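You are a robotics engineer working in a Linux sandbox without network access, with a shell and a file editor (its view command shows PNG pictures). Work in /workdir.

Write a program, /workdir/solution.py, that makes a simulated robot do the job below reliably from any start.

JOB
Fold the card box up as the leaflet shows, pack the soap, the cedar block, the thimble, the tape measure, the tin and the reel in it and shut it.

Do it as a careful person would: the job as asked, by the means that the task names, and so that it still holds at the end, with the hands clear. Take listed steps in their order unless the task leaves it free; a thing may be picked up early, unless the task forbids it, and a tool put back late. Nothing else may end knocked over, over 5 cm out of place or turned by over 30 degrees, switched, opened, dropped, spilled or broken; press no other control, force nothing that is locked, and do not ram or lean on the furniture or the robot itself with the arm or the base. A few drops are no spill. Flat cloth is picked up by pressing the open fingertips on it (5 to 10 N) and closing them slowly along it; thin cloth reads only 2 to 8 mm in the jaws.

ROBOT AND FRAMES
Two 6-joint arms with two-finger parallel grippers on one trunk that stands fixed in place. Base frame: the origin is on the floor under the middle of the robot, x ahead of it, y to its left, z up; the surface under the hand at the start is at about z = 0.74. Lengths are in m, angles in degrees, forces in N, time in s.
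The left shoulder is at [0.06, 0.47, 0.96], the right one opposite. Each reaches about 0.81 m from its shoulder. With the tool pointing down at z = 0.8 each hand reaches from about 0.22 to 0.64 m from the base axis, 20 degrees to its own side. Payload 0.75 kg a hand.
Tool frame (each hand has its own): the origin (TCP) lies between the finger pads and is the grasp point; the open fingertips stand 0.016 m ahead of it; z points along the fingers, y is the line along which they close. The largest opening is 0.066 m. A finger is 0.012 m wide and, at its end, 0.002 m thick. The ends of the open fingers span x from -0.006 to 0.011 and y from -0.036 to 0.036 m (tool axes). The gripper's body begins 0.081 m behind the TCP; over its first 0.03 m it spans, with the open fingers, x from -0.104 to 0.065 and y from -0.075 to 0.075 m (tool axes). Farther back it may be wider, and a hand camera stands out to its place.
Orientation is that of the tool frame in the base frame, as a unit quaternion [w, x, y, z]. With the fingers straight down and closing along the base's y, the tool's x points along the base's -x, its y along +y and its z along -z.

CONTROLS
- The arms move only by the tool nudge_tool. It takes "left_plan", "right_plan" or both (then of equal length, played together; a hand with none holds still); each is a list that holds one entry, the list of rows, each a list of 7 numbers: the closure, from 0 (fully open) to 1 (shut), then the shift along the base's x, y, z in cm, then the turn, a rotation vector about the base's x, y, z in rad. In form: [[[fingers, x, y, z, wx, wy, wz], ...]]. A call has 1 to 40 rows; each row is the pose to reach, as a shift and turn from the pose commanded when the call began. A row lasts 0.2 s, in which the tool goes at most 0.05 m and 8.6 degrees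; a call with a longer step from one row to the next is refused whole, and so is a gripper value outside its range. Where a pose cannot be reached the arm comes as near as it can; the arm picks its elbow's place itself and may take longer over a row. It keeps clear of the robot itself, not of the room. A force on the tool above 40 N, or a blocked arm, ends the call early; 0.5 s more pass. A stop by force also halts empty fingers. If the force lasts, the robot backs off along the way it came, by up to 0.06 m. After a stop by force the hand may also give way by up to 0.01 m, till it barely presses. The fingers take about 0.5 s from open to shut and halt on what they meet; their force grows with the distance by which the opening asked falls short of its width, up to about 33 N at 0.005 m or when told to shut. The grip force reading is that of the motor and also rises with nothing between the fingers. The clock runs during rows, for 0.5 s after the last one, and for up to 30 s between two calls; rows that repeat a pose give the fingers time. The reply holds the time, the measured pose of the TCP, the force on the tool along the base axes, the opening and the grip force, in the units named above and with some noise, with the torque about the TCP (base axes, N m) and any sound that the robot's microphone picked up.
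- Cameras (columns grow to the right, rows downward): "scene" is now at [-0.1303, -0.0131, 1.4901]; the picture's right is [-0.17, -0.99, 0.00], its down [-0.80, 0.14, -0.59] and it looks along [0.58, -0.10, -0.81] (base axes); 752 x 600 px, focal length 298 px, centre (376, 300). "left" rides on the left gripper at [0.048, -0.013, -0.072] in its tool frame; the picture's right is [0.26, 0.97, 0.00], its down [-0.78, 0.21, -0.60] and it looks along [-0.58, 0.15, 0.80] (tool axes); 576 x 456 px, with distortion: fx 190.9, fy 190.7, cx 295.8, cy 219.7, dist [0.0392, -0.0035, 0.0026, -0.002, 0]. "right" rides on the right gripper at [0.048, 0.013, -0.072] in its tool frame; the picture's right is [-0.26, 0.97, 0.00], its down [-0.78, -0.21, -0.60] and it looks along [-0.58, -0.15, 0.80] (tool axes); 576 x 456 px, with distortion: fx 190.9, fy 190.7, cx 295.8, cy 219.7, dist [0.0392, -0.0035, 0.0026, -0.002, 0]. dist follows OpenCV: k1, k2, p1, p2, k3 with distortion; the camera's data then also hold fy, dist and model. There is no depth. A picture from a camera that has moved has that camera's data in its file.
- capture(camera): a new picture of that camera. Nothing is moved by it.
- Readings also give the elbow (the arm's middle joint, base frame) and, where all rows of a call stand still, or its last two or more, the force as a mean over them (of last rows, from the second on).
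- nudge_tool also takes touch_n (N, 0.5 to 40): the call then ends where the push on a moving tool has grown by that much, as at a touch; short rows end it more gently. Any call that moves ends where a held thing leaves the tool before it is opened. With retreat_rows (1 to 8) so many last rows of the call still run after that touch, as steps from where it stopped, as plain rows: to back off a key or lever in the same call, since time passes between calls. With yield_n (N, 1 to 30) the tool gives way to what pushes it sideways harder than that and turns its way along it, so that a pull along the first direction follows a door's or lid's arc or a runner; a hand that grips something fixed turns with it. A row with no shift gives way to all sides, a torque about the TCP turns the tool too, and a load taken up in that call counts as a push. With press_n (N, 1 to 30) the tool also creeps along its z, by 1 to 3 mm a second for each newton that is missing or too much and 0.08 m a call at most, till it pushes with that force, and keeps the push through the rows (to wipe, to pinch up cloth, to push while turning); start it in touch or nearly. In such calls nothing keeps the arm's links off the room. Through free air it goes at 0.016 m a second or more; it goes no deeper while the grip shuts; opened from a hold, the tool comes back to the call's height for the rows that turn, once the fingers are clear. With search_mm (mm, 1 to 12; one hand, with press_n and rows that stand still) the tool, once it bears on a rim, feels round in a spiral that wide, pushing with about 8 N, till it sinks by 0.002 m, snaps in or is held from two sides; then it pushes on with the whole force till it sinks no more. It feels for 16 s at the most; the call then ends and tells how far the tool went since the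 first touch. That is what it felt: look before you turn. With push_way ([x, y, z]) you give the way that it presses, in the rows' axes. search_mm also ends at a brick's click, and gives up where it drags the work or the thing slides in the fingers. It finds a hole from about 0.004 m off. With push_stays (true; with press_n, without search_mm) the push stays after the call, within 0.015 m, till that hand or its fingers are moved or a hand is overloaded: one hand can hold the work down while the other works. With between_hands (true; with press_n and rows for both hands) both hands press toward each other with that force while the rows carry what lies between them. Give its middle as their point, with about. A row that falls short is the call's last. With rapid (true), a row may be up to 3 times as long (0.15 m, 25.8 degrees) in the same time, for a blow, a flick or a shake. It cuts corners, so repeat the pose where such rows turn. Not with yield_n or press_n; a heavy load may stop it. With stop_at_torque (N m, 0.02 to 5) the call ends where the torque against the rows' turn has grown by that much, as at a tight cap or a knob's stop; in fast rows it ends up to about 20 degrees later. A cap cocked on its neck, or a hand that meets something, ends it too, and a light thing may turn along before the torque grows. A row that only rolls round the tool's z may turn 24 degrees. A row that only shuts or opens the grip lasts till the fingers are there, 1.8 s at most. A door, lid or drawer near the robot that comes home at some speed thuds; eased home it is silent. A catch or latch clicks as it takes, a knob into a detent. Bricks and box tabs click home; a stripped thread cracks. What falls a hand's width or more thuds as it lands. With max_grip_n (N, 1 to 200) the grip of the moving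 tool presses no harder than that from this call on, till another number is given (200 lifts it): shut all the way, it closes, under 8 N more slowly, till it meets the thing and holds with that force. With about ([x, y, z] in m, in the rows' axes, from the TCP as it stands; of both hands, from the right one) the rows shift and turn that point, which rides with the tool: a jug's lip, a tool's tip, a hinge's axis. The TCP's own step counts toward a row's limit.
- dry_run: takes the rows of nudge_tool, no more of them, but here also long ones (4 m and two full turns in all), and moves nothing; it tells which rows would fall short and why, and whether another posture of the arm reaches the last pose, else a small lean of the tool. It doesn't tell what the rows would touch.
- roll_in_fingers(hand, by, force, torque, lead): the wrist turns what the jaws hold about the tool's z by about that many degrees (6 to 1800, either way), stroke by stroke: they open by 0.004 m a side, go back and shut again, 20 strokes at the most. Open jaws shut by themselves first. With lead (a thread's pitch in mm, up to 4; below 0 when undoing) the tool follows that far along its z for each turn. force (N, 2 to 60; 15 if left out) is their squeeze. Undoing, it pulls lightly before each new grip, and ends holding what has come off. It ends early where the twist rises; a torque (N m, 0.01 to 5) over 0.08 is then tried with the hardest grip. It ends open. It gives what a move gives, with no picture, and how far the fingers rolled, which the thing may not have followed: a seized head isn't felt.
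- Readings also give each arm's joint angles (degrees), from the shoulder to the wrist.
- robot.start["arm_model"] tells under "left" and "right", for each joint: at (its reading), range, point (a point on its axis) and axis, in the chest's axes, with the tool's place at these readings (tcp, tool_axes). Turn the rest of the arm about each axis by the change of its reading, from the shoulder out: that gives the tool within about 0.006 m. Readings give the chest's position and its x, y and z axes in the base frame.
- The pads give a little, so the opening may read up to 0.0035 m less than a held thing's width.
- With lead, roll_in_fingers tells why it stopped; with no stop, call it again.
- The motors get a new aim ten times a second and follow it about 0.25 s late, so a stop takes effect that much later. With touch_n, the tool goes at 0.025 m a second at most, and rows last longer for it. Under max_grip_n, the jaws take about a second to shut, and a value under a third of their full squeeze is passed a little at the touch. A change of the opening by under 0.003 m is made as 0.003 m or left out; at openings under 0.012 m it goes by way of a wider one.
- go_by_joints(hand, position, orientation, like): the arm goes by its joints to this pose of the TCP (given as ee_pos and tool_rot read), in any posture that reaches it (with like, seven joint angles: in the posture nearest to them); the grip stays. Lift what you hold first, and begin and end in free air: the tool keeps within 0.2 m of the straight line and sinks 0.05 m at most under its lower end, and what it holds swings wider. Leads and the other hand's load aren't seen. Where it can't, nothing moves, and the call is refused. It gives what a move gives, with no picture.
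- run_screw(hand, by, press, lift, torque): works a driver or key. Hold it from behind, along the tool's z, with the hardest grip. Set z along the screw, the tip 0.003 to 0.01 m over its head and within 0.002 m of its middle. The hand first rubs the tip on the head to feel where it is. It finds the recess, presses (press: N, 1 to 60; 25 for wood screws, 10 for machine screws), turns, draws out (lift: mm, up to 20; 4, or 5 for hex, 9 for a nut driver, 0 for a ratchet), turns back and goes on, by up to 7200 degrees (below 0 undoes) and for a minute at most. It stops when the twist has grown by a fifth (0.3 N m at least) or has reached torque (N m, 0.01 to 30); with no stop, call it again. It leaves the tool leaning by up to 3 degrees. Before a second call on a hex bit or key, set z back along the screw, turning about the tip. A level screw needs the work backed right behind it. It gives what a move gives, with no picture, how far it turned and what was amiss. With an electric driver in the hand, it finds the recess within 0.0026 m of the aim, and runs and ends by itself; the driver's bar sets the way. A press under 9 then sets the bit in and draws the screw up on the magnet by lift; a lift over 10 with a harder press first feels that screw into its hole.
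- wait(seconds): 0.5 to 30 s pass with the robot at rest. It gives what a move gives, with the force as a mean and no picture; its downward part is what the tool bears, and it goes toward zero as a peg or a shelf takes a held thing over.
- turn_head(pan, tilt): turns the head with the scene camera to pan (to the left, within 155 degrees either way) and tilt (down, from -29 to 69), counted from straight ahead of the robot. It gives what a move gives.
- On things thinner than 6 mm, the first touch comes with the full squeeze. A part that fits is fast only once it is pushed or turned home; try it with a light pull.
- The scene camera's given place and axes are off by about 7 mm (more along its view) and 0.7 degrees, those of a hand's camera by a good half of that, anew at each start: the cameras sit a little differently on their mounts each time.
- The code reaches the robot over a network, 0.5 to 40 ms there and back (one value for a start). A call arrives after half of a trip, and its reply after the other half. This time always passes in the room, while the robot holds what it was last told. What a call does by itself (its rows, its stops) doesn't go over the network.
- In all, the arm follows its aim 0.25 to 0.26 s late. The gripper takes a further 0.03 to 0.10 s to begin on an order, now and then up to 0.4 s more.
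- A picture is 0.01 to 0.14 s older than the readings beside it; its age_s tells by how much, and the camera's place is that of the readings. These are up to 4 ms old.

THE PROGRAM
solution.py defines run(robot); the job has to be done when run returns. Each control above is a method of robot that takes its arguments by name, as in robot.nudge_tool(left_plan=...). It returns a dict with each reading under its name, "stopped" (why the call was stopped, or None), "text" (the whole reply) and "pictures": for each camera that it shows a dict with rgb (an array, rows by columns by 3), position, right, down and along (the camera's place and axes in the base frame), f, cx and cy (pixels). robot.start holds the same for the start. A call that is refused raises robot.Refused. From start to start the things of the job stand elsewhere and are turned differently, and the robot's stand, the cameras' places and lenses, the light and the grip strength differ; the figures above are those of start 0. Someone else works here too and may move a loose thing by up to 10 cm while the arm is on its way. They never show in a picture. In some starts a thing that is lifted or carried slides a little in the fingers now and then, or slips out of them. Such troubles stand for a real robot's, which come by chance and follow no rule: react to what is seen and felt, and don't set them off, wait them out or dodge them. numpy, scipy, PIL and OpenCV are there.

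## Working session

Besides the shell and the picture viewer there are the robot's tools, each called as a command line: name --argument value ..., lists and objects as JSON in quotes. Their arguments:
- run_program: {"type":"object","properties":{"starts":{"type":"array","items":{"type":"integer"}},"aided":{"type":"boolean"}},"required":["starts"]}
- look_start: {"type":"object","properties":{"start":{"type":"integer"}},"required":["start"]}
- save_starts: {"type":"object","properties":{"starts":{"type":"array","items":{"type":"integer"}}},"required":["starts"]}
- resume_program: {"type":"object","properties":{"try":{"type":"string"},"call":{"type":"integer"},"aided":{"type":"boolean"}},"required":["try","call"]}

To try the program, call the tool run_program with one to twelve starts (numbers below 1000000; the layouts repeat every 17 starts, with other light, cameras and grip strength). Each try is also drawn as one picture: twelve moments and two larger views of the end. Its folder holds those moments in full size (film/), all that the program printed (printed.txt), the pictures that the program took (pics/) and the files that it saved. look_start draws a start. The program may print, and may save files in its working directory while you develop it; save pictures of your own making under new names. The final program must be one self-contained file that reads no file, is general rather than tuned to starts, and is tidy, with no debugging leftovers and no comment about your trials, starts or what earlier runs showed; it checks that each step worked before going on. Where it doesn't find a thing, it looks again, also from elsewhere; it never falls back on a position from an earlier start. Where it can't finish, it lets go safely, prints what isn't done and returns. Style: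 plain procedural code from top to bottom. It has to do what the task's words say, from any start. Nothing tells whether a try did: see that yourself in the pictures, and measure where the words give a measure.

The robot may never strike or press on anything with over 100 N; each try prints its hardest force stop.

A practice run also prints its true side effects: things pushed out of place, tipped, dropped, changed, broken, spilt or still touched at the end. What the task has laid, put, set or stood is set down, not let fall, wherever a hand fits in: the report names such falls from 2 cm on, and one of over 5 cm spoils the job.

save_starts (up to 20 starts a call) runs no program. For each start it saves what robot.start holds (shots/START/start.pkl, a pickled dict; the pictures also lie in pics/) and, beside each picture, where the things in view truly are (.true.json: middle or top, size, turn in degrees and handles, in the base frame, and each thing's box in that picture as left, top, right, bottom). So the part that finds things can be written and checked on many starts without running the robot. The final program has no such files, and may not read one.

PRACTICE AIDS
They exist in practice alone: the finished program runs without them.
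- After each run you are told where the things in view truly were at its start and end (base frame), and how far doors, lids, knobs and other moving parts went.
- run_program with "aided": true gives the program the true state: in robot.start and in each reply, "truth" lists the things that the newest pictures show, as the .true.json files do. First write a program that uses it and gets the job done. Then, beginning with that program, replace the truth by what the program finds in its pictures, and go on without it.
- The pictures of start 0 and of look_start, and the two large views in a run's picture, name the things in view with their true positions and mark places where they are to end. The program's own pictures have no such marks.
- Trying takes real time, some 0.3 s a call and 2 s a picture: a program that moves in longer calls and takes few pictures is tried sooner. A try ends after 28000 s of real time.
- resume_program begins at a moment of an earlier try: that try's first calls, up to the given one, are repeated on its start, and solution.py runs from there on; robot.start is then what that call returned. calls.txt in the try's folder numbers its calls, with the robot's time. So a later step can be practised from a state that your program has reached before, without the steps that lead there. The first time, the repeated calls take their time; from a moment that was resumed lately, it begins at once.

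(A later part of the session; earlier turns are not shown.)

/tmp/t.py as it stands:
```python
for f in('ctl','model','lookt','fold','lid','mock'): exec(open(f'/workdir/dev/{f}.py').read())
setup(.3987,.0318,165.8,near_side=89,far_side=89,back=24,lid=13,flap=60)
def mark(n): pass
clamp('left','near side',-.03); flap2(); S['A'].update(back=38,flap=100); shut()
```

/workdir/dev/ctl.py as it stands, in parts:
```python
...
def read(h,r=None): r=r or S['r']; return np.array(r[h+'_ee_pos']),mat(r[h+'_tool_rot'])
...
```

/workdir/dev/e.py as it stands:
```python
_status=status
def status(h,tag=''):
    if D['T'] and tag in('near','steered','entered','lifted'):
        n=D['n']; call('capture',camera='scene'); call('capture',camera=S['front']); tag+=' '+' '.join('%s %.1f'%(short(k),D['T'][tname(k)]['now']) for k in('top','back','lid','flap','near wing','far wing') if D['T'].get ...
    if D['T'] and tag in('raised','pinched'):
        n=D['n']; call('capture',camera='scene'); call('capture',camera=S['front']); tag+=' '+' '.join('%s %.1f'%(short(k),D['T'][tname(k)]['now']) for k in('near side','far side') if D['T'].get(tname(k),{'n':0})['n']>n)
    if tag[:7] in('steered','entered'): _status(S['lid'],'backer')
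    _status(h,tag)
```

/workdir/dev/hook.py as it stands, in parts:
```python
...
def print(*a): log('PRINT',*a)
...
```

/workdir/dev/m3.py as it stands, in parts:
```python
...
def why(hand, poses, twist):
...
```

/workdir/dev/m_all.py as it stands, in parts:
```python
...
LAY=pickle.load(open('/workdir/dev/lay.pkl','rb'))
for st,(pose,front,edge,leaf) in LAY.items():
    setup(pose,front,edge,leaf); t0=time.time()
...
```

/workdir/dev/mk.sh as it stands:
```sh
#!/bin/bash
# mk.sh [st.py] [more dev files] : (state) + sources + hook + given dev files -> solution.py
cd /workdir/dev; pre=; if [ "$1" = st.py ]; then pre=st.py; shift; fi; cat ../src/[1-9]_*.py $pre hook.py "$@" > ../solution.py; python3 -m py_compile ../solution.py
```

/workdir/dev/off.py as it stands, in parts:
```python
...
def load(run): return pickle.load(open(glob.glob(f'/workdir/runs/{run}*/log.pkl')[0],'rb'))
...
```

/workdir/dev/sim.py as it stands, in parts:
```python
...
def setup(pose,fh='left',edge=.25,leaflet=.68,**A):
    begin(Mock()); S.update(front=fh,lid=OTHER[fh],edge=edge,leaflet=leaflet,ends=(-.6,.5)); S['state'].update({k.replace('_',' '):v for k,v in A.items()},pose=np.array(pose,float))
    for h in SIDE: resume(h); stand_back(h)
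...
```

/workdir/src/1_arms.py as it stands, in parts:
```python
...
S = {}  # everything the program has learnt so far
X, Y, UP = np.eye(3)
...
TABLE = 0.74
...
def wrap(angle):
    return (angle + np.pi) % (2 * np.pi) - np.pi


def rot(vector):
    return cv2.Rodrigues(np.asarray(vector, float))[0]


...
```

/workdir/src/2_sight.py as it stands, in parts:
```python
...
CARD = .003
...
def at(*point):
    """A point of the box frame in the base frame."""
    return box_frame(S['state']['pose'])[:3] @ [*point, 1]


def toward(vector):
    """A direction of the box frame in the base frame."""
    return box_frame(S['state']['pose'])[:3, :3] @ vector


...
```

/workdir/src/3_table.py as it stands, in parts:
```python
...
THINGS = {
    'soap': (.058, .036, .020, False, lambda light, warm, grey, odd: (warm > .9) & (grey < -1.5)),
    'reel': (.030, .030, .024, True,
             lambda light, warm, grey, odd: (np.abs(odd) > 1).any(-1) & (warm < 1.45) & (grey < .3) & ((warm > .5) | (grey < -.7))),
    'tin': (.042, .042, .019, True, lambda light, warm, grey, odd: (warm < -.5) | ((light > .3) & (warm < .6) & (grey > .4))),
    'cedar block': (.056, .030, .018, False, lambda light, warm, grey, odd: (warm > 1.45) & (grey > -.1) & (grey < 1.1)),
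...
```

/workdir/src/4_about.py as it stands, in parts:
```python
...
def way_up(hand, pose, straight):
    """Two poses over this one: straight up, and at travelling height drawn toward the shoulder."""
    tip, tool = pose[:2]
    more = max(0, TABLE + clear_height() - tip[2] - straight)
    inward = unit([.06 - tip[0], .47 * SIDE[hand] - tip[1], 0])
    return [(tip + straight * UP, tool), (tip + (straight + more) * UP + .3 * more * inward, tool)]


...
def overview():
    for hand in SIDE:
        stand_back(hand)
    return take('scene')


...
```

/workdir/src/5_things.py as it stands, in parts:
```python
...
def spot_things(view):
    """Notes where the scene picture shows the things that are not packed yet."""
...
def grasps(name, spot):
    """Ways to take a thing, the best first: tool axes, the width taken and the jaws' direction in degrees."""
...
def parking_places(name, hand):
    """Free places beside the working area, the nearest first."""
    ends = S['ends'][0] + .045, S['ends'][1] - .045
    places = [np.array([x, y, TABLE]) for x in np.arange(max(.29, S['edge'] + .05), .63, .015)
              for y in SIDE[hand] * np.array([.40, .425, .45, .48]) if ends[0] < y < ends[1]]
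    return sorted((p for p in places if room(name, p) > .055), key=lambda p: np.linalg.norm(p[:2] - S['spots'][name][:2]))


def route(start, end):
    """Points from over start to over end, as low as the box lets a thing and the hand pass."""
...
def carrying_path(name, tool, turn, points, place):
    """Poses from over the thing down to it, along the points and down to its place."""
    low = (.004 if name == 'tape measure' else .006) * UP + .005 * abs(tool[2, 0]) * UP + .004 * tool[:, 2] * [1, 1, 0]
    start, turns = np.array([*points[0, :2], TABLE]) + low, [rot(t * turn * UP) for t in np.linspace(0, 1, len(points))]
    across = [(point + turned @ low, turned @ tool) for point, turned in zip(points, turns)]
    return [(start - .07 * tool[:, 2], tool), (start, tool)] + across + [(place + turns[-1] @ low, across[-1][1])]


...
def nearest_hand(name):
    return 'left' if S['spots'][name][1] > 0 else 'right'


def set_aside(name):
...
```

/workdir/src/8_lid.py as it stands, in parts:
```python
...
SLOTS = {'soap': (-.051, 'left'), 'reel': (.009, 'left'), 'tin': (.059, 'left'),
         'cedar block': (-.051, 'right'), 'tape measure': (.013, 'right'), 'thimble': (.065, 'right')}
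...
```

```bash
cd /workdir && cat > dev/m6.py <<'EOF'
exec(open('/workdir/dev/m3.py').read().split("if __name__")[0])
import collections
rng=np.random.default_rng(0)
def test(name,spot,pose,edge,leaf,verbose):
    setup(pose,'left',edge,leaf); S['spots']={name:np.array(spot)}
    S['state'].update({k:89.5 for k in ('front','near side','far side','near front ear','far front ear','near back ear','far back ear')},top=80,inner=99,back=26,lid=14,flap=60); S['state'].update({'near wing':97,'far wing':97})
    x,row=SLOTS[name]; slot=x,-.023 if row==S['front'] else .034,CARD; hand=nearest_hand(name); place=at(*slot); line=np.degrees(np.arctan2(*toward(X)[1::-1]))
    def fits(tool):
        lean = -tool[:, 2] @ toward(X)
        return abs(lean) < .36 and abs(x + .047 * lean) < .074
    sp=np.array([*spot[:2],TABLE]); points=route(sp,place)
    for tool,span,angle in grasps(name,np.array(spot)):
        if span>THINGS[name][1]: continue
        aligned = wrap(2 * np.radians(line + 90 - angle)) / 2
        for turn in [aligned, aligned - np.pi * np.sign(aligned)]:
            if not fits(rot(turn*UP)@tool): continue
            path=carrying_path(name,tool,turn,points,place); P=way_up(hand, path[0], .02)[::-1] + path + way_up(hand, path[-1], .06)
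            print(np.round(tool[:,2],2),np.round(tool[:,0],1),round(np.degrees(turn)),[why(hand,P,t) for t in (0,np.pi)],len(P))
test('soap',[.332,.4,0],[.404,-.002,-1.76],.252,.654,1)
EOF
python3 dev/m6.py; grep -n "def box_frame" -A22 src/2_sight.py
```

```text
[ 0. -0. -1.] [-1.  0.  0.] -2 ['reach@15', 'lim3@0'] 19
[ 0. -0. -1.] [-1.  0.  0.] 178 ['lim5@12', 'lim3@0'] 19
[ 0. -0. -1.] [ 1. -0.  0.] -2 ['lim1@16', 'lim3@0'] 19
[ 0. -0. -1.] [ 1. -0.  0.] 178 ['reach@15', 'lim3@0'] 19
[ 0.17 -0.   -0.98] [-1.   0.  -0.2] -2 ['ok', 'lim3@0'] 19
[ 0.17 -0.   -0.98] [-1.   0.  -0.2] 178 ['lim5@12', 'lim3@0'] 19
[ 0.17 -0.   -0.98] [ 1.  -0.   0.2] -2 ['ok', 'lim3@0'] 19
[ 0.17 -0.   -0.98] [ 1.  -0.   0.2] 178 ['reach@14', 'lim3@0'] 19
[-0.17  0.   -0.98] [-1.   0.   0.2] -2 ['reach@15', 'lim3@0'] 19
[-0.17  0.   -0.98] [-1.   0.   0.2] 178 ['lim5@12', 'lim3@0'] 19
[-0.17  0.   -0.98] [ 1.  -0.  -0.2] -2 ['reach@15', 'lim3@0'] 19
[-0.17  0.   -0.98] [ 1.  -0.  -0.2] 178 ['ok', 'lim3@0'] 19
[ 0.34 -0.   -0.94] [-0.9  0.  -0.3] -2 ['sing@3', 'sing@3'] 19
[ 0.34 -0.   -0.94] [-0.9  0.  -0.3] 178 ['sing@3', 'sing@3'] 19
[ 0.34 -0.   -0.94] [ 0.9 -0.   0.3] -2 ['sing@3', 'sing@3'] 19
[ 0.34 -0.   -0.94] [ 0.9 -0.   0.3] 178 ['sing@3', 'sing@3'] 19
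[-0.34  0.   -0.94] [-0.9  0.   0.3] -2 ['reach@14', 'lim3@0'] 19
[-0.34  0.   -0.94] [-0.9  0.   0.3] 178 ['flip@13', 'lim3@0'] 19
[-0.34  0.   -0.94] [ 0.9 -0.  -0.3] -2 ['lim5@1', 'lim3@0'] 19
[-0.34  0.   -0.94] [ 0.9 -0.  -0.3] 178 ['lim5@1', 'lim3@0'] 19
52:def box_frame(pose):
53-    """pose: x, y toward the front hand's side, and turn in degrees."""
54-    (c, s), m = cs(pose[2]), SIDE[S['front']]
55-    return np.array([[-c, s, 0, pose[0]], [-m * s, -m * c, 0, m * pose[1]], [0, 0, 1, TABLE], [0, 0, 0, 1]])
56-
57-
58-def at(*point):
59-    """A point of the box frame in the base frame."""
60-    return box_frame(S['state']['pose'])[:3] @ [*point, 1]
61-
62-
63-def toward(vector):
64-    """A direction of the box frame in the base frame."""
65-    return box_frame(S['state']['pose'])[:3, :3] @ vector
66-
67-
68-def hinge(name, angle):
69-    c, s = cs(angle)
70-    return np.eye(4) + s * TWISTS[name] + (1 - c) * TWISTS[name] @ TWISTS[name]
71-
72-
73-def placements(state):
74-    """For each panel the matrix from flat coordinates to the base frame."""
```

```bash
cd /workdir && python3 - <<'EOF'
import json,glob
for st in range(17):
    T=json.load(open(glob.glob(f'/workdir/shots/{st}/pics/*scene.true.json')[0])); T=T if isinstance(T,list) else T.get('things',T)
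    print(st,[(t['name'],[round(v,3) for v in t['centre']],[round(v,3) for v in t['size']],round(t['yaw'])) for t in T if 'leaf' in t['name']])
EOF
cat > dev/m7.py <<'EOF'
exec(open('/workdir/dev/m3.py').read().split("if __name__")[0])
import collections
def test(name,spot,pose,edge,leaf):
    setup(pose,'left',edge,leaf); S['spots']={name:np.array(spot)}; S['ends']=(-.58,.52); hand=nearest_hand(name)
    sp=np.array([*spot[:2],TABLE]); C=collections.Counter()
    for tool,span,angle in grasps(name,np.array(spot)):
        P=carrying_path(name, tool, 0, sp[None] + .03 * UP, sp); r=tuple(why(hand,P,t) for t in (0,np.pi)); C[r]+=1
        if 'ok' in r:
            c=collections.Counter()
            for turn in (0,.6,-.6,1.2,-1.2):
                for place in parking_places(name,hand)[:30:2]:
                    path=carrying_path(name,tool,turn,route(sp,place),place); P=way_up(hand, path[0], .02)[::-1] + path + way_up(hand, path[-1], .06)
                    c[tuple(why(hand,P,t) for t in (0,np.pi))]+=1
            print(np.round(tool[:,2],2),np.round(tool[:,0],1),c.most_common(4))
    print(C)
test('thimble',[.668,-.074,0],[.438,.029,3.9],.273,.717)
test('thimble',[.745,-.266,0],[.40,0,0],.252,.654)
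EOF
python3 dev/m7.py | cut -c1-400
```

```text
0 []
1 []
2 []
3 []
4 []
5 []
6 []
7 []
8 []
9 []
10 []
11 []
12 []
13 []
14 []
15 []
16 []
Counter({('reach@0', 'reach@0'): 269, ('lim1@1', 'lim1@1'): 19, ('reach@1', 'reach@1'): 13, ('lim1@0', 'lim1@0'): 5, ('lim5@0', 'lim3@0'): 2, ('sing@0', 'sing@0'): 2, ('reach@1', 'lim3@0'): 1, ('lim1@1', 'lim3@0'): 1})
Counter({('reach@0', 'reach@0'): 262, ('leaflet@0', 'leaflet@0'): 13, ('lim1@1', 'lim1@1'): 9, ('lim1@0', 'lim1@0'): 8, ('reach@1', 'reach@1'): 7, ('leaflet@1', 'leaflet@1'): 3, ('leaflet@0', 'lim3@0'): 2, ('lim5@0', 'lim3@0'): 2, ('table@1', 'table@1'): 2, ('sing@0', 'sing@0'): 2, ('leaflet@1', 'lim3@0'): 1, ('sing@0', 'lim3@0'): 1})
```

```bash
cd /workdir && ls runs | tail -22; grep -n -B6 -A8 "PRINT.*clear" runs/081_start1/log.txt | cut -c1-200 | head -40; grep -n -B8 -A8 "PRINT.*clear" runs/083_start13/log.txt | cut -c1-200 | head -50
```

```text
073_start0
074_start0
075_start0
076_start0
077_start0
078_start0
079_start0
080_start0
081_start1
081_start13
081_start6
081_start9
082_start13
082_start6
083_start13
083_start6
084_start6
085_start6
086_start6
087_start6
088_start1
088_start13
4-32 38s locate soap left [  0.487   0.215 139.176] err [-2.8 -1. ] -1  
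5-39 55s    put soap l tip [-175.  -377.2    5.5] err [ 2.2 -0.7 -0.5] F [ 1. -2.  6.] w 0.0353 f 8.5
6-44 60s locate reel left [   0.334    0.229 -160.103] err [-1.  1.]   
7-50 73s    put reel l tip [ -30.8 -418.1    4.6] err [ 1.6 -2.  -1.4] F [-0.  0.  0.] w 0.0266 f 7.8
8-55 79s locate tin left [  0.647   0.113 165.997] err [ 0.6 -2.3]   
9-59 85s locate tin left [   0.646    0.114 -172.457] err [-0.5 -0.9]   
10:63 94s PRINT clear table: the tin is not in the fingers
11-71 103s look l 0.92 0.413 -0.010 15.4 err -5 1 -0.6 | 
12-73 106s locate cedar block scene [  0.413  -0.491 134.307] err [-8.2  3.5] -1  
13-73 106s locate tape measure scene [ 0.529 -0.478 68.014] err [-11.6   2.8]   
14-76 110s locate thimble right [  0.296  -0.311 155.198] err [-3.4  2.1]   
15-86 125s    put thimble r tip [225.2 344.5   4.2] err [ 3.4  0.8 -1.8] F [-1. -0.  1.] w 0.0171 f 9.6
16-90 129s locate cedar block scene [  0.413  -0.492 133.171] err [-8.   3.3] -2  
17-90 129s locate tape measure scene [ 0.529 -0.478 59.889] err [-11.7   3.2]   
18-90 129s locate thimble scene [ 0.286 -0.4   86.829] err [-7.2  4.1]   
1-28 31s MARK calibrate
2-29 31s locate soap scene [ 0.514  0.408 97.731] err [ 8.6 -5.2] -3  
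3-29 31s locate reel scene [   0.655    0.089 -177.884] err [12.3 -3.6]   
4-29 31s locate tin scene [ 0.298  0.387 45.235] err [ 9.3 -6. ]   
5-29 31s locate cedar block scene [ 0.367 -0.332 49.236] err [10.3 -3.7] 0  
6-32 37s locate reel left [  0.656   0.086 156.763] err [13.3 -7.1]   
7:36 45s PRINT clear table: the reel is not in the fingers
8-44 56s look l 0.93 0.455 0.070 -14.1 err 8 -5 -0.1 | 
9-46 59s locate soap scene [ 0.514  0.407 97.005] err [ 9.  -5.6] -4  
10-46 59s locate reel scene [ 0.67   0.033 86.058] err [ 6.4 -4.2]   
11-46 59s locate tin scene [ 0.298  0.387 45.432] err [ 9.4 -6. ]   
12-46 59s locate cedar block scene [ 0.367 -0.332 48.031] err [10.4 -4.1] -1  
13-49 62s locate cedar block right [ 0.365 -0.331 48.745] err [ 8.  -2.5] 0  
14-57 75s    put cedar block r tip [-26.1 478.3   4.9] err [ 1.7  0.2 -1.1] F [-0.  0.  1.] w 0.0293 f 8.9
15-62 81s locate thimble right [   0.534   -0.264 -140.856] err [ 7.6 -2.4]   
```

```bash
cd /workdir && python3 - <<'EOF'
import pickle,numpy as np,glob
np.set_printoptions(precision=3,suppress=True)
for f in ('runs/081_start1/dv/0055.pkl','runs/081_start1/dv/0059.pkl','runs/083_start13/dv/0032.pkl'):
    d=pickle.load(open(f,'rb')); a=d['S']['aim']['left']; print(f,a[0],'z',a[1][:,2],'y',a[1][:,1],'x',a[1][:,0],a[2]); print([(t['name'],t['centre']) for t in d['truth'] if t['name'] in('tin','reel')])
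EOF
sed -n 55,66p runs/081_start1/calls.txt | cut -c1-260; sed -n 30,38p runs/083_start13/calls.txt | cut -c1-260; grep -h "z \|tilt\|tool" runs/088_start1/log.txt | head; ls runs/081_start1 runs/081_start1/film | head -30
```

```text
runs/081_start1/dv/0055.pkl [0.602 0.114 0.824] z [ 0.616 -0.    -0.788] y [-0. -1.  0.] x [ 0.788 -0.     0.616] 0.0
[('tin', [0.646, 0.115, 0.749]), ('reel', [0.336, 0.402, 0.752])]
runs/081_start1/dv/0059.pkl [0.6   0.113 0.819] z [ 0.707 -0.    -0.707] y [0. 1. 0.] x [-0.707  0.    -0.707] 0.0
[('tin', [0.646, 0.115, 0.749]), ('reel', [0.336, 0.402, 0.752])]
runs/083_start13/dv/0032.pkl [0.61  0.102 0.819] z [ 0.683 -0.183 -0.707] y [0.259 0.966 0.   ] x [-0.683  0.183 -0.707] 0.1515151515151516
[('tin', [0.289, 0.393, 0.749]), ('reel', [0.643, 0.093, 0.752])]
55 79.4 s capture
56 81.0 s nudge_tool
57 84.2 s go_by_joints
58 85.3 s nudge_tool
59 85.3 s capture
60 87.1 s nudge_tool
61 87.8 s nudge_tool
62 89.0 s nudge_tool
63 93.9 s nudge_tool
64 95.0 s nudge_tool
65 96.5 s nudge_tool
66 98.1 s nudge_tool
30 36.1 s go_by_joints
31 37.2 s nudge_tool
32 37.2 s capture
33 39.0 s nudge_tool
34 39.8 s nudge_tool
35 40.9 s nudge_tool
36 45.3 s nudge_tool
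37 46.4 s nudge_tool
38 48.1 s nudge_tool
37 40s before tin [0.646, 0.115, 0.749] est [0.646 0.113] tip [0.637 0.112 0.765] aim [0.637 0.113 0.765] z [ 0.616 -0.    -0.787] x [ 0.787 -0.007  0.616] F [4.1, -2.7, 0.6] w 0.0661
40 41s after tin [0.646, 0.115, 0.749] est [0.646 0.113] tip [0.649 0.113 0.752] aim [0.649 0.113 0.749] z [ 0.618  0.    -0.786] x [0.786 0.001 0.618] F [-4.5, 3.2, 1.8] w 0.0661
43 44s after tin [0.647, 0.115, 0.75] est [0.646 0.113] tip [0.65  0.114 0.751] aim [0.649 0.113 0.749] z [ 0.614 -0.002 -0.789] x [0.789 0.    0.614] F [-3.7, 1.7, 1.3] w 0.0413
runs/081_start1:
calls.txt
dv
film
film.png
log.txt
marks.pkl
pics
printed.txt
solution.py

runs/081_start1/film:
00_0s.png
01_38s.png
02_87s.png
03_149s.png
04_215s.png
05_307s.png
06_366s.png
07_422s.png
08_466s.png
09_535s.png
10_602s.png
11_652s.png
```

```bash
cd /workdir && grep -h "before\|after" runs/088_start13/log.txt | cut -c1-220; cat dev/t.py; grep -v "^$" runs/081_start1/printed.txt | head
```

```text
40 45s before reel [0.643, 0.093, 0.752] est [0.656 0.087] tip [0.645 0.09  0.763] aim [0.645 0.09  0.764] z [ 0.683 -0.181 -0.708] x [ 0.684 -0.184  0.706] F [1.0, -0.4, 0.5] w 0.0562
43 46s after reel [0.643, 0.093, 0.752] est [0.656 0.087] tip [0.659 0.086 0.752] aim [0.658 0.086 0.75 ] z [ 0.687 -0.183 -0.704] x [ 0.68  -0.181  0.711] F [-3.2, 3.4, 1.5] w 0.0562
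46 49s after reel [0.643, 0.093, 0.752] est [0.656 0.087] tip [0.66  0.086 0.752] aim [0.658 0.086 0.75 ] z [ 0.684 -0.187 -0.705] x [ 0.682 -0.18   0.709] F [-1.4, 1.4, 1.7] w 0.0281
59 68s before tape measure [0.698, -0.305, 0.748] est [ 0.706 -0.309] tip [ 0.698 -0.309  0.763] aim [ 0.698 -0.309  0.764] z [ 0.498 -0.002 -0.867] x [ 0.867 -0.007  0.498] F [-4.8, -0.6, 1.3] w 0.0659
62 69s after tape measure [0.698, -0.305, 0.748] est [ 0.706 -0.309] tip [ 0.708 -0.309  0.748] aim [ 0.708 -0.309  0.746] z [ 0.5   -0.001 -0.866] x [ 0.866 -0.008  0.5  ] F [-5.3, -0.8, 0.5] w 0.0659
65 72s after tape measure [0.698, -0.305, 0.749] est [ 0.706 -0.309] tip [ 0.71  -0.31   0.748] aim [ 0.708 -0.309  0.746] z [ 0.5    0.002 -0.866] x [ 0.866 -0.003  0.5  ] F [-1.8, -1.3, 1.6] w 0.0449
_go=go
def go(hand,*a,**k):
    if sys._getframe(1).f_code.co_name!='pick': return _go(hand,*a,**k)
    name=sys._getframe(1).f_locals['name']
    def rep(tag):
        call('capture',camera=hand); call('capture',camera='scene'); p,R=here(hand)
        log(tag,name,D['T'][name]['centre'],'est',S['spots'][name][:2],'tip',p,'aim',S['aim'][hand][0],'z',R[:,2],'x',R[:,0],'F',S['reply'][hand+'_force'],'w',width(hand))
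    if a: rep('before')
    _go(hand,*a,**k); rep('after')
import sys
def clear_table():
    spot_things(overview())
    for name,(x,y,_) in list(S['spots'].items()):
        if x>.6 and abs(y)<.365: set_aside(name)
    raise SystemExit
```

View /workdir/runs/081_start1/film/02_87s.png

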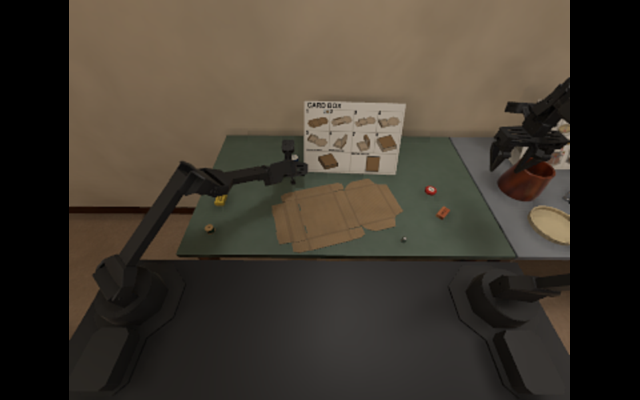

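```bash
cd /workdir && cat >> dev/t.py <<'EOF'
_grasps=grasps
def grasps(name,spot):
    return [g for g in _grasps(name,spot) if g[0][2,0]<-.7]
def clear_table():
    spot_things(overview())
    for name,(x,y,_) in list(S['spots'].items()):
        if x>.6 and abs(y)<.2: set_aside(name)
    raise SystemExit
EOF
dev/mk.sh e.py t.py
```

```text
(no output)
```

run_program --starts '[1,13]' --aided true

```text
start 1: the program ran to its end; ended at 57 s after 50 calls; force stops 0; side effects: none; picture: runs/089_start1/film.png
truly, at the start (base frame, m): card box middle [0.418, -0.011, 0.741], turned -164.0 degrees; soap middle [0.49, 0.216, 0.75], turned 140.0 degrees; card box inside top [0.418, -0.013, 0.743], turned -164.0 degrees; cedar block middle [0.421, -0.495, 0.749], turned 135.0 degrees; thimble middle [0.299, -0.313, 0.751], turned -119.0 degrees; tape measure middle [0.541, -0.481, 0.748], turned 35.0 degrees; tin middle [0.646, 0.115, 0.749], turned 18.0 degrees; reel middle [0.335, 0.228, 0.752], turned 76.0 degrees; card box wall top middle [0.381, 0.117, 0.741], turned to -0.0 degrees (shut 90.0, open 0.0); card box front wall middle [0.389, 0.091, 0.741], turned to -0.0 degrees (shut 90.0, open 0.0); card box inner wall middle [0.374, 0.143, 0.741], turned to 0.0 degrees (shut 90.0, open 0.0); card box right front ear middle [0.272, 0.059, 0.741], turned to -0.0 degrees (shut 90.0, open 0.0); card box right side middle [0.302, -0.044, 0.741], turned to 0.0 degrees (shut 90.0, open 0.0); card box right lid wing middle [0.368, -0.243, 0.741], turned to 0.0 degrees (shut 90.0, open 0.0); card box left front ear middle [0.504, 0.125, 0.741], turned to -0.0 degrees (shut 90.0, open 0.0); card box right back ear middle [0.33, -0.145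, 0.741], turned to 0.0 degrees (shut 90.0, open 0.0)
truly, at the end (base frame, m): card box middle [0.418, -0.011, 0.741], turned -164.0 degrees; soap middle [0.49, 0.216, 0.75], turned 140.0 degrees; card box inside top [0.418, -0.013, 0.743], turned -164.0 degrees; cedar block middle [0.421, -0.495, 0.749], turned 135.0 degrees; thimble middle [0.299, -0.313, 0.751], turned -119.0 degrees; tape measure middle [0.541, -0.481, 0.748], turned 35.0 degrees; tin middle [0.454, 0.401, 0.749], turned 18.0 degrees; reel middle [0.335, 0.228, 0.752], turned 76.0 degrees; card box inner wall middle [0.374, 0.143, 0.741], turned to 0.0 degrees (shut 90.0, open 0.0); card box left front ear middle [0.504, 0.125, 0.741], turned to -0.0 degrees (shut 90.0, open 0.0); card box wall top middle [0.381, 0.117, 0.741], turned to -0.0 degrees (shut 90.0, open 0.0); card box front wall middle [0.389, 0.091, 0.741], turned to -0.0 degrees (shut 90.0, open 0.0); card box right front ear middle [0.272, 0.059, 0.741], turned to -0.0 degrees (shut 90.0, open 0.0); card box left side middle [0.534, 0.022, 0.741], turned to 0.0 degrees (shut 90.0, open 0.0); card box lid flap middle [0.5, -0.302, 0.741], turned to 0.0 degrees (shut 90.0, open 0.0); card box right lid wing middle [0.368, -0.243, 0.741], turned to 0.0 degrees (shut 90.0, open 0.0)
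truly, parts that move: card box wall top turns from 90 (shut) to 0 (open) degrees: -0 at the start, -0 to -0 on the way, -0 at the end; card box front wall turns from 90 (shut) to 0 (open) degrees: -0 at the start, -0 to -0 on the way, -0 at the end; card box inner wall turns from 90 (shut) to 0 (open) degrees: 0 at the start, 0 to 0 on the way, 0 at the end; card box right front ear turns from 90 (shut) to 0 (open) degrees: -0 at the start, -0 to -0 on the way, -0 at the end; card box right side turns from 90 (shut) to 0 (open) degrees: 0 at the start, 0 to 0 on the way, 0 at the end; card box right lid wing turns from 90 (shut) to 0 (open) degrees: 0 at the start, 0 to 0 on the way, 0 at the end; card box left front ear turns from 90 (shut) to 0 (open) degrees: -0 at the start, -0 to -0 on the way, -0 at the end; card box right back ear turns from 90 (shut) to 0 (open) degrees: 0 at the start, 0 to 0 on the way, 0 at the end

start 13: the program ran to its end; ended at 58 s after 50 calls; force stops 0; side effects: none; picture: runs/089_start13/film.png
truly, at the start (base frame, m): card box middle [0.447, 0.075, 0.741], turned 166.0 degrees; soap middle [0.505, 0.413, 0.75], turned 101.0 degrees; card box inside top [0.446, 0.073, 0.743], turned 166.0 degrees; cedar block middle [0.357, -0.328, 0.749], turned -131.0 degrees; thimble middle [0.526, -0.262, 0.751], turned -92.0 degrees; tape measure middle [0.698, -0.305, 0.748], turned 48.0 degrees; tin middle [0.289, 0.393, 0.749], turned 140.0 degrees; reel middle [0.643, 0.093, 0.752], turned 53.0 degrees; card box lid middle [0.397, -0.125, 0.741], turned to 0.0 degrees (shut 90.0, open 0.0); card box lid flap middle [0.374, -0.219, 0.741], turned to 0.0 degrees (shut 90.0, open 0.0); card box right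 lid wing middle [0.289, -0.102, 0.741], turned to 0.0 degrees (shut 90.0, open 0.0); card box right front ear middle [0.356, 0.208, 0.741], turned to -0.0 degrees (shut 90.0, open 0.0); card box left lid wing middle [0.503, -0.155, 0.741], turned to 0.0 degrees (shut 90.0, open 0.0); card box back wall middle [0.421, -0.028, 0.741], turned to -0.0 degrees (shut 90.0, open 0.0); card box wall top middle [0.479, 0.204, 0.741], turned to -0.0 degrees (shut 90.0, open 0.0); card box front wall middle [0.472, 0.177, 0.741], turned to -0.0 degrees (shut 90.0, open 0.0)
truly, at the end (base frame, m): card box middle [0.447, 0.075, 0.741], turned 166.0 degrees; soap middle [0.505, 0.413, 0.75], turned 101.0 degrees; card box inside top [0.446, 0.073, 0.743], turned 166.0 degrees; cedar block middle [0.357, -0.328, 0.749], turned -131.0 degrees; thimble middle [0.526, -0.262, 0.751], turned -92.0 degrees; tape measure middle [0.698, -0.305, 0.748], turned 48.0 degrees; tin middle [0.289, 0.393, 0.749], turned 140.0 degrees; reel middle [0.377, 0.404, 0.752], turned 66.0 degrees; card box right front ear middle [0.356, 0.208, 0.741], turned to -0.0 degrees (shut 90.0, open 0.0); card box inner wall middle [0.485, 0.23, 0.741], turned to 0.0 degrees (shut 90.0, open 0.0); card box wall top middle [0.479, 0.204, 0.741], turned to -0.0 degrees (shut 90.0, open 0.0); card box front wall middle [0.472, 0.177, 0.741], turned to -0.0 degrees (shut 90.0, open 0.0); card box right side middle [0.33, 0.104, 0.741], turned to 0.0 degrees (shut 90.0, open 0.0); card box left front ear middle [0.59, 0.15, 0.741], turned to -0.0 degrees (shut 90.0, open 0.0); drum head middle [0.368, -0.755, 0.749], turned -90.0 degrees; drum shell middle [0.565, -0.72, 0.802], turned -90.0 degrees
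truly, parts that move: card box lid turns from 90 (shut) to 0 (open) degrees: 0 at the start, 0 to 0 on the way, 0 at the end; card box lid flap turns from 90 (shut) to 0 (open) degrees: 0 at the start, 0 to 0 on the way, 0 at the end; card box right lid wing turns from 90 (shut) to 0 (open) degrees: 0 at the start, 0 to 0 on the way, 0 at the end; card box right front ear turns from 90 (shut) to 0 (open) degrees: -0 at the start, -0 to -0 on the way, -0 at the end; card box left lid wing turns from 90 (shut) to 0 (open) degrees: 0 at the start, 0 to 0 on the way, 0 at the end; card box back wall turns from 90 (shut) to 0 (open) degrees: -0 at the start, -0 to -0 on the way, -0 at the end; card box wall top turns from 90 (shut) to 0 (open) degrees: -0 at the start, -0 to -0 on the way, -0 at the end; card box front wall turns from 90 (shut) to 0 (open) degrees: -0 at the start, -0 to -0 on the way, -0 at the end
```

```bash
cd /workdir && python3 - <<'EOF'
import pickle,numpy as np,glob,os
for r in sorted(glob.glob('runs/0[6-8]*')):
    P={}
    for f in sorted(glob.glob(r+'/dv/*.pkl')):
        try: d=pickle.load(open(f,'rb'))
        except Exception: continue
        if not isinstance(d,dict): continue
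        for t in d.get('truth') or []:
            if t['name'] in('soap','reel','tin','cedar block','tape measure','thimble'):
                L=P.setdefault(t['name'],[])
                if not L or np.linalg.norm(np.array(L[-1][1])-t['centre'][:2])>.012: L.append((d.get('n'),t['centre'][:2]))
    o=[k[:4]+' '+'>'.join('%s(%.2f,%.2f)'%(n,*p) for n,p in L) for k,L in P.items() if len(L)>1]
    if o: print(r[5:],' | '.join(o))
EOF
```

```text
069_start1 soap 6(0.49,0.22)>52(0.48,0.40) | thim 6(0.30,-0.31)>98(0.30,-0.40) | tin 6(0.65,0.12)>86(0.62,0.40) | reel 6(0.34,0.23)>65(0.34,0.40)
069_start6 soap 6(0.43,0.32)>44(0.48,0.41)
069_start9 soap 6(0.47,0.28)>49(0.46,0.41) | ceda 6(0.65,-0.23)>96(0.63,-0.48) | tin 6(0.65,0.23)>78(0.61,0.46) | reel 6(0.55,0.23)>66(0.56,0.41)
070_start1 soap 6(0.49,0.22)>47(0.48,0.40) | tin 6(0.65,0.12)>74(0.40,0.45) | reel 6(0.34,0.23)>58(0.33,0.40)
070_start13 ceda 6(0.36,-0.33)>61(0.35,-0.40) | reel 6(0.64,0.09)>47(0.41,0.40)
071_start1 soap 6(0.49,0.22)>50(0.48,0.40) | thim 6(0.30,-0.31)>90(0.29,-0.40) | tin 6(0.65,0.12)>80(0.62,0.40) | reel 6(0.34,0.23)>62(0.34,0.40)
071_start13 ceda 6(0.36,-0.33)>73(0.36,-0.40) | thim 6(0.53,-0.26)>88(0.52,-0.40) | reel 6(0.64,0.09)>60(0.40,0.40)
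072_start0 soap 6(0.53,0.33)>45(0.53,0.41) | tape 6(0.52,-0.26)>89(0.57,-0.40) | tin 6(0.45,0.26)>73(0.37,0.40) | reel 6(0.57,0.26)>59(0.45,0.41)
072_start1 soap 6(0.49,0.22)>45(0.48,0.40) | reel 6(0.34,0.23)>56(0.33,0.40)
076_start0 soap 558(0.53,0.41)>607(0.46,0.02)>651(0.37,0.27) | ceda 558(0.47,-0.37)>651(0.47,-0.04) | tin 558(0.37,0.40)>636(0.36,0.01)>651(0.26,0.24) | reel 558(0.45,0.41)>621(0.41,0.02)>651(0.31,0.25)
077_start0 soap 558(0.53,0.41)>646(0.46,0.03)>801(0.48,0.04) | ceda 558(0.47,-0.37)>694(0.45,-0.03)>801(0.47,0.00) | thim 558(0.72,-0.42)>725(0.34,-0.03)>801(0.36,0.01) | tape 558(0.57,-0.40)>709(0.39,-0.03)>801(0.41,0.01)>945(0.41,0.04) | tin 558(0.37,0.40)>677(0.35,0.03)>801(0.36,0.07) | reel 558(0.45,0.41)>662(0.40,0.03)>801(0.41,0.06)>945(0.42,0.07)
081_start1 soap 6(0.49,0.22)>44(0.48,0.40) | thim 6(0.30,-0.31)>90(0.29,-0.40) | tin 6(0.65,0.12)>70(0.74,0.12) | reel 6(0.34,0.23)>55(0.34,0.40)
081_start13 ceda 6(0.36,-0.33)>59(0.35,-0.40) | thim 6(0.53,-0.26)>71(0.52,-0.40) | reel 6(0.64,0.09)>46(0.39,0.40)
081_start6 soap 6(0.43,0.32)>45(0.48,0.40) | thim 6(0.49,-0.32)>69(0.48,-0.40) | reel 6(0.34,0.31)>58(0.35,0.48)
081_start9 soap 6(0.47,0.28)>49(0.47,0.41)>673(0.49,0.03)>846(0.51,0.04)>896(0.52,0.05)>1067(0.52,0.06) | ceda 6(0.65,-0.23)>98(0.63,-0.47)>729(0.49,-0.03)>846(0.51,-0.01)>896(0.52,-0.00)>969(0.50,0.01)>1067(0.51,0.01) | thim 6(0.51,-0.42)>767(0.38,-0.03)>846(0.39,-0.03)>896(0.40,-0.03)>943(0.39,-0.01)>1068(0.40,0.01) | tape 6(0.60,-0.39)>750(0.43,-0.03)>819(0.44,-0.04)>846(0.45,-0.03)>896(0.46,-0.02)>969(0.45,-0.02) | tin 6(0.65,0.23)>84(0.62,0.46)>711(0.38,0.02)>846(0.40,0.02)>922(0.41,0.04)>1067(0.42,0.05) | reel 6(0.55,0.23)>68(0.56,0.41)>690(0.43,0.03)>855(0.45,0.03)>922(0.45,0.04)>1067(0.47,0.05)
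082_start13 ceda 6(0.36,-0.33)>60(0.35,-0.40) | thim 6(0.53,-0.26)>74(0.52,-0.40) | reel 6(0.64,0.09)>48(0.39,0.41)
082_start6 soap 6(0.43,0.32)>42(0.51,0.31)>86(0.55,0.40) | thim 6(0.49,-0.32)>73(0.48,-0.40) | reel 6(0.34,0.31)>62(0.48,0.40)
083_start13 ceda 6(0.36,-0.33)>62(0.36,-0.40) | thim 6(0.53,-0.26)>77(0.52,-0.40) | reel 6(0.64,0.09)>43(0.66,0.04)
083_start6 soap 6(0.43,0.32)>44(0.48,0.40) | thim 6(0.49,-0.32)>73(0.48,-0.40) | reel 6(0.34,0.31)>55(0.44,0.29)>88(0.57,0.40)
088_start13 reel 6(0.64,0.09)>55(0.41,0.43)
```

```bash
cd /workdir && cat dev/ed.py; python3 - <<'EOF'
import pickle,glob,numpy as np
for r in ('081_start1','081_start13','081_start6','081_start9','072_start0'):
    d=pickle.load(open(sorted(glob.glob(f'runs/{r}/dv/*.pkl'))[-1],'rb')); o=d['S']['leaflet outline']; x=d['S']['leaflet']
    print(r,round(x,3),o[:,1].min().round(3),o[:,1].max().round(3),np.round(o[o[:,0]<x+.05],2).tolist())
s=pickle.load(open('shots/0/start.pkl','rb')); print([j['range'] for j in s['arm_model']['left']['joints']] if 'joints' in s['arm_model']['left'] else s['arm_model']['left'])
EOF
sed -e 's/^for st,(pose,front,edge,leaf) in LAY.items():/_command=command\ndef command(h,q,p):\n    try: return _command(h,q,p)\n    except RuntimeError: print(np.degrees(q),p,S["clamp"],S["state"]["near side"],[(f.name,f.lineno,f.line) for f in traceback.extract_stack()[-3:-1]]); raise\n&/' dev/m_all.py > dev/m_dbg.py; python3 dev/m_dbg.py 7 | grep -v ' ok ' | head -3 | cut -c1-400
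```

```text
def sub(f,a,b):
    import glob; f=glob.glob('/workdir/src/%s_*.py'%f)[0] if len(str(f))==1 else f
    s=open(f).read(); assert s.count(a)==1,(f,a,s.count(a)); open(f,'w').write(s.replace(a,b))
def func(f,name,new):
    import glob,re; f=glob.glob('/workdir/src/%s_*.py'%f)[0]; s=open(f).read(); i=s.index('\ndef %s('%name)+1
    m=re.search(r'\n\n\n(?=\S)',s[i:]); j=i+m.start() if m else len(s.rstrip('\n')); open(f,'w').write(s[:i]+new.strip('\n')+s[j:])
081_start1 0.636 -0.399 0.072 [[0.6600000262260437, 0.07000000029802322], [0.6600000262260437, 0.05999999865889549], [0.6499999761581421, 0.05000000074505806], [0.6399999856948853, -0.11999999731779099], [0.6399999856948853, -0.23999999463558197], [0.6399999856948853, -0.3199999928474426], [0.6399999856948853, -0.3499999940395355], [0.6399999856948853, -0.3499999940395355], [0.6399999856948853, -0.3499999940395355], [0.6499999761581421, -0.36000001430511475], [0.6600000262260437, -0.36000001430511475], [0.6800000071525574, -0.3700000047683716]]
081_start13 0.702 -0.129 0.333 [[0.75, 0.3100000023841858], [0.7400000095367432, 0.3100000023841858], [0.7200000286102295, 0.30000001192092896], [0.7099999785423279, 0.30000001192092896], [0.7099999785423279, 0.2800000011920929], [0.699999988079071, -0.07000000029802322], [0.699999988079071, -0.10999999940395355], [0.7099999785423279, -0.11999999731779099]]
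081_start6 0.63 -0.33 0.147 [[0.6499999761581421, -0.18000000715255737], [0.6299999952316284, -0.23999999463558197], [0.6299999952316284, -0.25999999046325684], [0.6299999952316284, -0.25999999046325684], [0.6299999952316284, -0.25999999046325684]]
081_start9 0.738 -0.306 0.138 [[0.7900000214576721, 0.07999999821186066], [0.7699999809265137, -0.0], [0.7400000095367432, -0.2199999988079071], [0.7400000095367432, -0.25999999046325684], [0.7400000095367432, -0.2800000011920929], [0.7400000095367432, -0.2800000011920929], [0.75, -0.2800000011920929], [0.7799999713897705, -0.28999999165534973]]
072_start0 0.624 -0.246 0.24 [[0.6499999761581421, 0.20000000298023224], [0.6299999952316284, 0.1899999976158142], [0.6200000047683716, 0.1899999976158142], [0.6200000047683716, 0.17000000178813934], [0.6299999952316284, 0.09000000357627869], [0.6499999761581421, -0.07999999821186066], [0.6700000166893005, -0.2199999988079071]]
{'at': [50.33, 8.51, 0.0, 80.2, 0.01, 92.45, 50.16], 'range': [[-175.0, 175.0], [-104.0, 70.0], [0.0, 0.0], [2.0, 178.0], [-175.0, 175.0], [-105.0, 126.0], [-175.0, 175.0]], 'point': [[0.06, 0.47, -0.048], [0.06, 0.47, 0.0], [0.06, 0.47, 0.0], [0.1259, 0.3905, 0.2879], [0.2536, 0.2366, 0.2924], [0.3174, 0.1596, 0.2946], [0.316, 0.1613, 0.1899]], 'axis': [[0.0, 0.0, -1.0], [0.7697, 0.6384, 0.0], [0.0, 0.0, 0.0], [0.7697, 0.6384, 0.0], [-0.6382, 0.7695, -0.0224], [0.7697, 0.6384, -0.0003], [0.0132, -0.0155, 0.9998]], 'slides': [False, False, False, False, False, False, False], 'tcp': [0.3149, 0.1627, 0.0949], 'tool_axes': [[-0.9999, 0.0021, 0.0124], [0.0023, 0.9999, 0.0154], [-0.0124, 0.0155, -0.9998]]}
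[  57.13    32.461  113.653  131.617   16.43  -173.881] [0. 0. 1.] ('right', 40) 78 [('fold_front', 148, 'move({holder: [wall_pose(rest, UP, .025)]}, step=.004)'), ('move', 221, 'rows[hand].append((command(hand, q[hand], push), grip))')]
3 front a joint of the right arm is at its end ['fold_front', 'move', 'command', 'command'] [0.41  0.011 0.734] 0.25200000000000006 0.6540000000000004
pin near {25: 34, 40: 17}
```

```bash
cd /workdir && grep -n "leaflet" src/*.py dev/sim.py dev/off.py | cut -c1-170; cat dev/off.py | head -60; grep -l "lay.pkl" dev/*.py
```

```text
src/1_arms.py:1:"""Folds the card box as its leaflet shows, packs the six things and shuts the lid.
src/3_table.py:34:    """Finds the table's edges and the leaflet; returns the points of the table that card covers."""
src/3_table.py:42:    leaflet = points[largest(cv2.morphologyEx(white.astype(np.uint8), cv2.MORPH_CLOSE, disc(1)))]
src/3_table.py:43:    S['leaflet'] = leaflet[:, 0].min()
src/3_table.py:44:    S['leaflet outline'] = cv2.convexHull(leaflet[:, :2].astype(np.float32))[:, 0]
src/3_table.py:92:             & (outside_of(S['leaflet outline'], ground) > .004) & (box == 0))
src/4_about.py:30:                    or np.any((x > S['leaflet'] + .2 * (z - TABLE) - .005) & (np.abs(y) < .25))):
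dev/sim.py:30:def setup(pose,fh='left',edge=.25,leaflet=.68,**A):
dev/sim.py:31:    begin(Mock()); S.update(front=fh,lid=OTHER[fh],edge=edge,leaflet=leaflet,ends=(-.6,.5)); S['state'].update({k.replace('_',' '):v for k,v in A.items()},p
dev/off.py:10:    S.clear(); S.update(robot=FEED,clicks=0,tint={},mounts={},spots={},front='left',edge=.24,leaflet=.68,state={**{n:0. for n in CREASES},**{k:np.zeros(6) f
# offline helpers: load the sources, feed logged pictures
import sys,glob,pickle,time,json,numpy as np
np.set_printoptions(precision=3,suppress=True,linewidth=200)
for f in sorted(glob.glob('/workdir/src/[1-9]_*.py')): exec(compile(open(f).read(),f,'exec'))
class Feed:
    class Refused(Exception): pass
    def capture(s,camera): return dict(text='',pictures={camera:s.pic})
FEED=Feed()
def fresh():
    S.clear(); S.update(robot=FEED,clicks=0,tint={},mounts={},spots={},front='left',edge=.24,leaflet=.68,state={**{n:0. for n in CREASES},**{k:np.zeros(6) for k in('left','right','left mount','right mount','scene mount')},'pose':np.array([.4,0,0.])})
def feed(e):
    FEED.pic=e['pic']; S['reply']=e['r']; return take(e['cam'])
TN={'front':'front wall','top':'wall top','inner':'inner wall','back':'back wall','lid':'lid','flap':'lid flap'}
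def tname(n):
    if n in TN: return 'card box '+TN[n]
    near='right' if S['front']=='left' else 'left'
    return 'card box '+n.replace('near',near).replace('far',OTHER[near]).replace('wing','lid wing')
def truestate(T,st):
    st=dict(st); b=T['card box']; m=SIDE[S['front']]
    st['pose']=np.array([b['centre'][0],m*b['centre'][1],m*((b['yaw']+(0 if m>0 else 180))%360-180)])
    for n in CREASES:
        if tname(n) in T: st[n]=T[tname(n)]['now']
    return st
def draw(view,pic,state,scale=1):
    im=(255*(pic['rgb']/255.)**.75).astype(np.uint8); im=cv2.resize(im,None,fx=scale,fy=scale,interpolation=cv2.INTER_CUBIC); e=visible_edges(view,state)
    for p,f in zip(e['pixel'],e['free']): cv2.circle(im,tuple(((p+.5)*scale-.5).round().astype(int).tolist()),1,(255,0,0) if f else (0,80,255),-1)
    return im
def sheet(ims,cols,size=(576,456)):
    ims=[cv2.resize(i,size,interpolation=cv2.INTER_AREA) for i in ims]; ims+=[0*ims[0]]*(-len(ims)%cols)
    cv2.imwrite('/workdir/dev/v.png',np.vstack([np.hstack(ims[k:k+cols]) for k in range(0,len(ims),cols)])[...,::-1])
def load(run): return pickle.load(open(glob.glob(f'/workdir/runs/{run}*/log.pkl')[0],'rb'))
def dv(run): return [pickle.load(open(f,'rb')) for f in sorted(glob.glob(f'/workdir/runs/{run}*/dv/*.pkl'))]
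def dv1(run,n):
    f=min(glob.glob(f'/workdir/runs/{run}*/dv/*.pkl'),key=lambda f:abs(int(f[-8:-4])-n)); return pickle.load(open(f,'rb'))
def adopt(e): S.update(e['S']); S['state']=dict(S['state']); S['robot']=FEED
def dv(run): return [pickle.load(open(f,'rb')) for f in sorted(glob.glob(f'/workdir/runs/{run}/dv/*.pkl'))]
def dv1(run,n):
    f=min(glob.glob(f'/workdir/runs/{run}/dv/*.pkl'),key=lambda f:abs(int(f[-8:-4])-n)); return pickle.load(open(f,'rb'))
dev/m3.py
dev/m5.py
dev/m_all.py
dev/m_dbg.py
```

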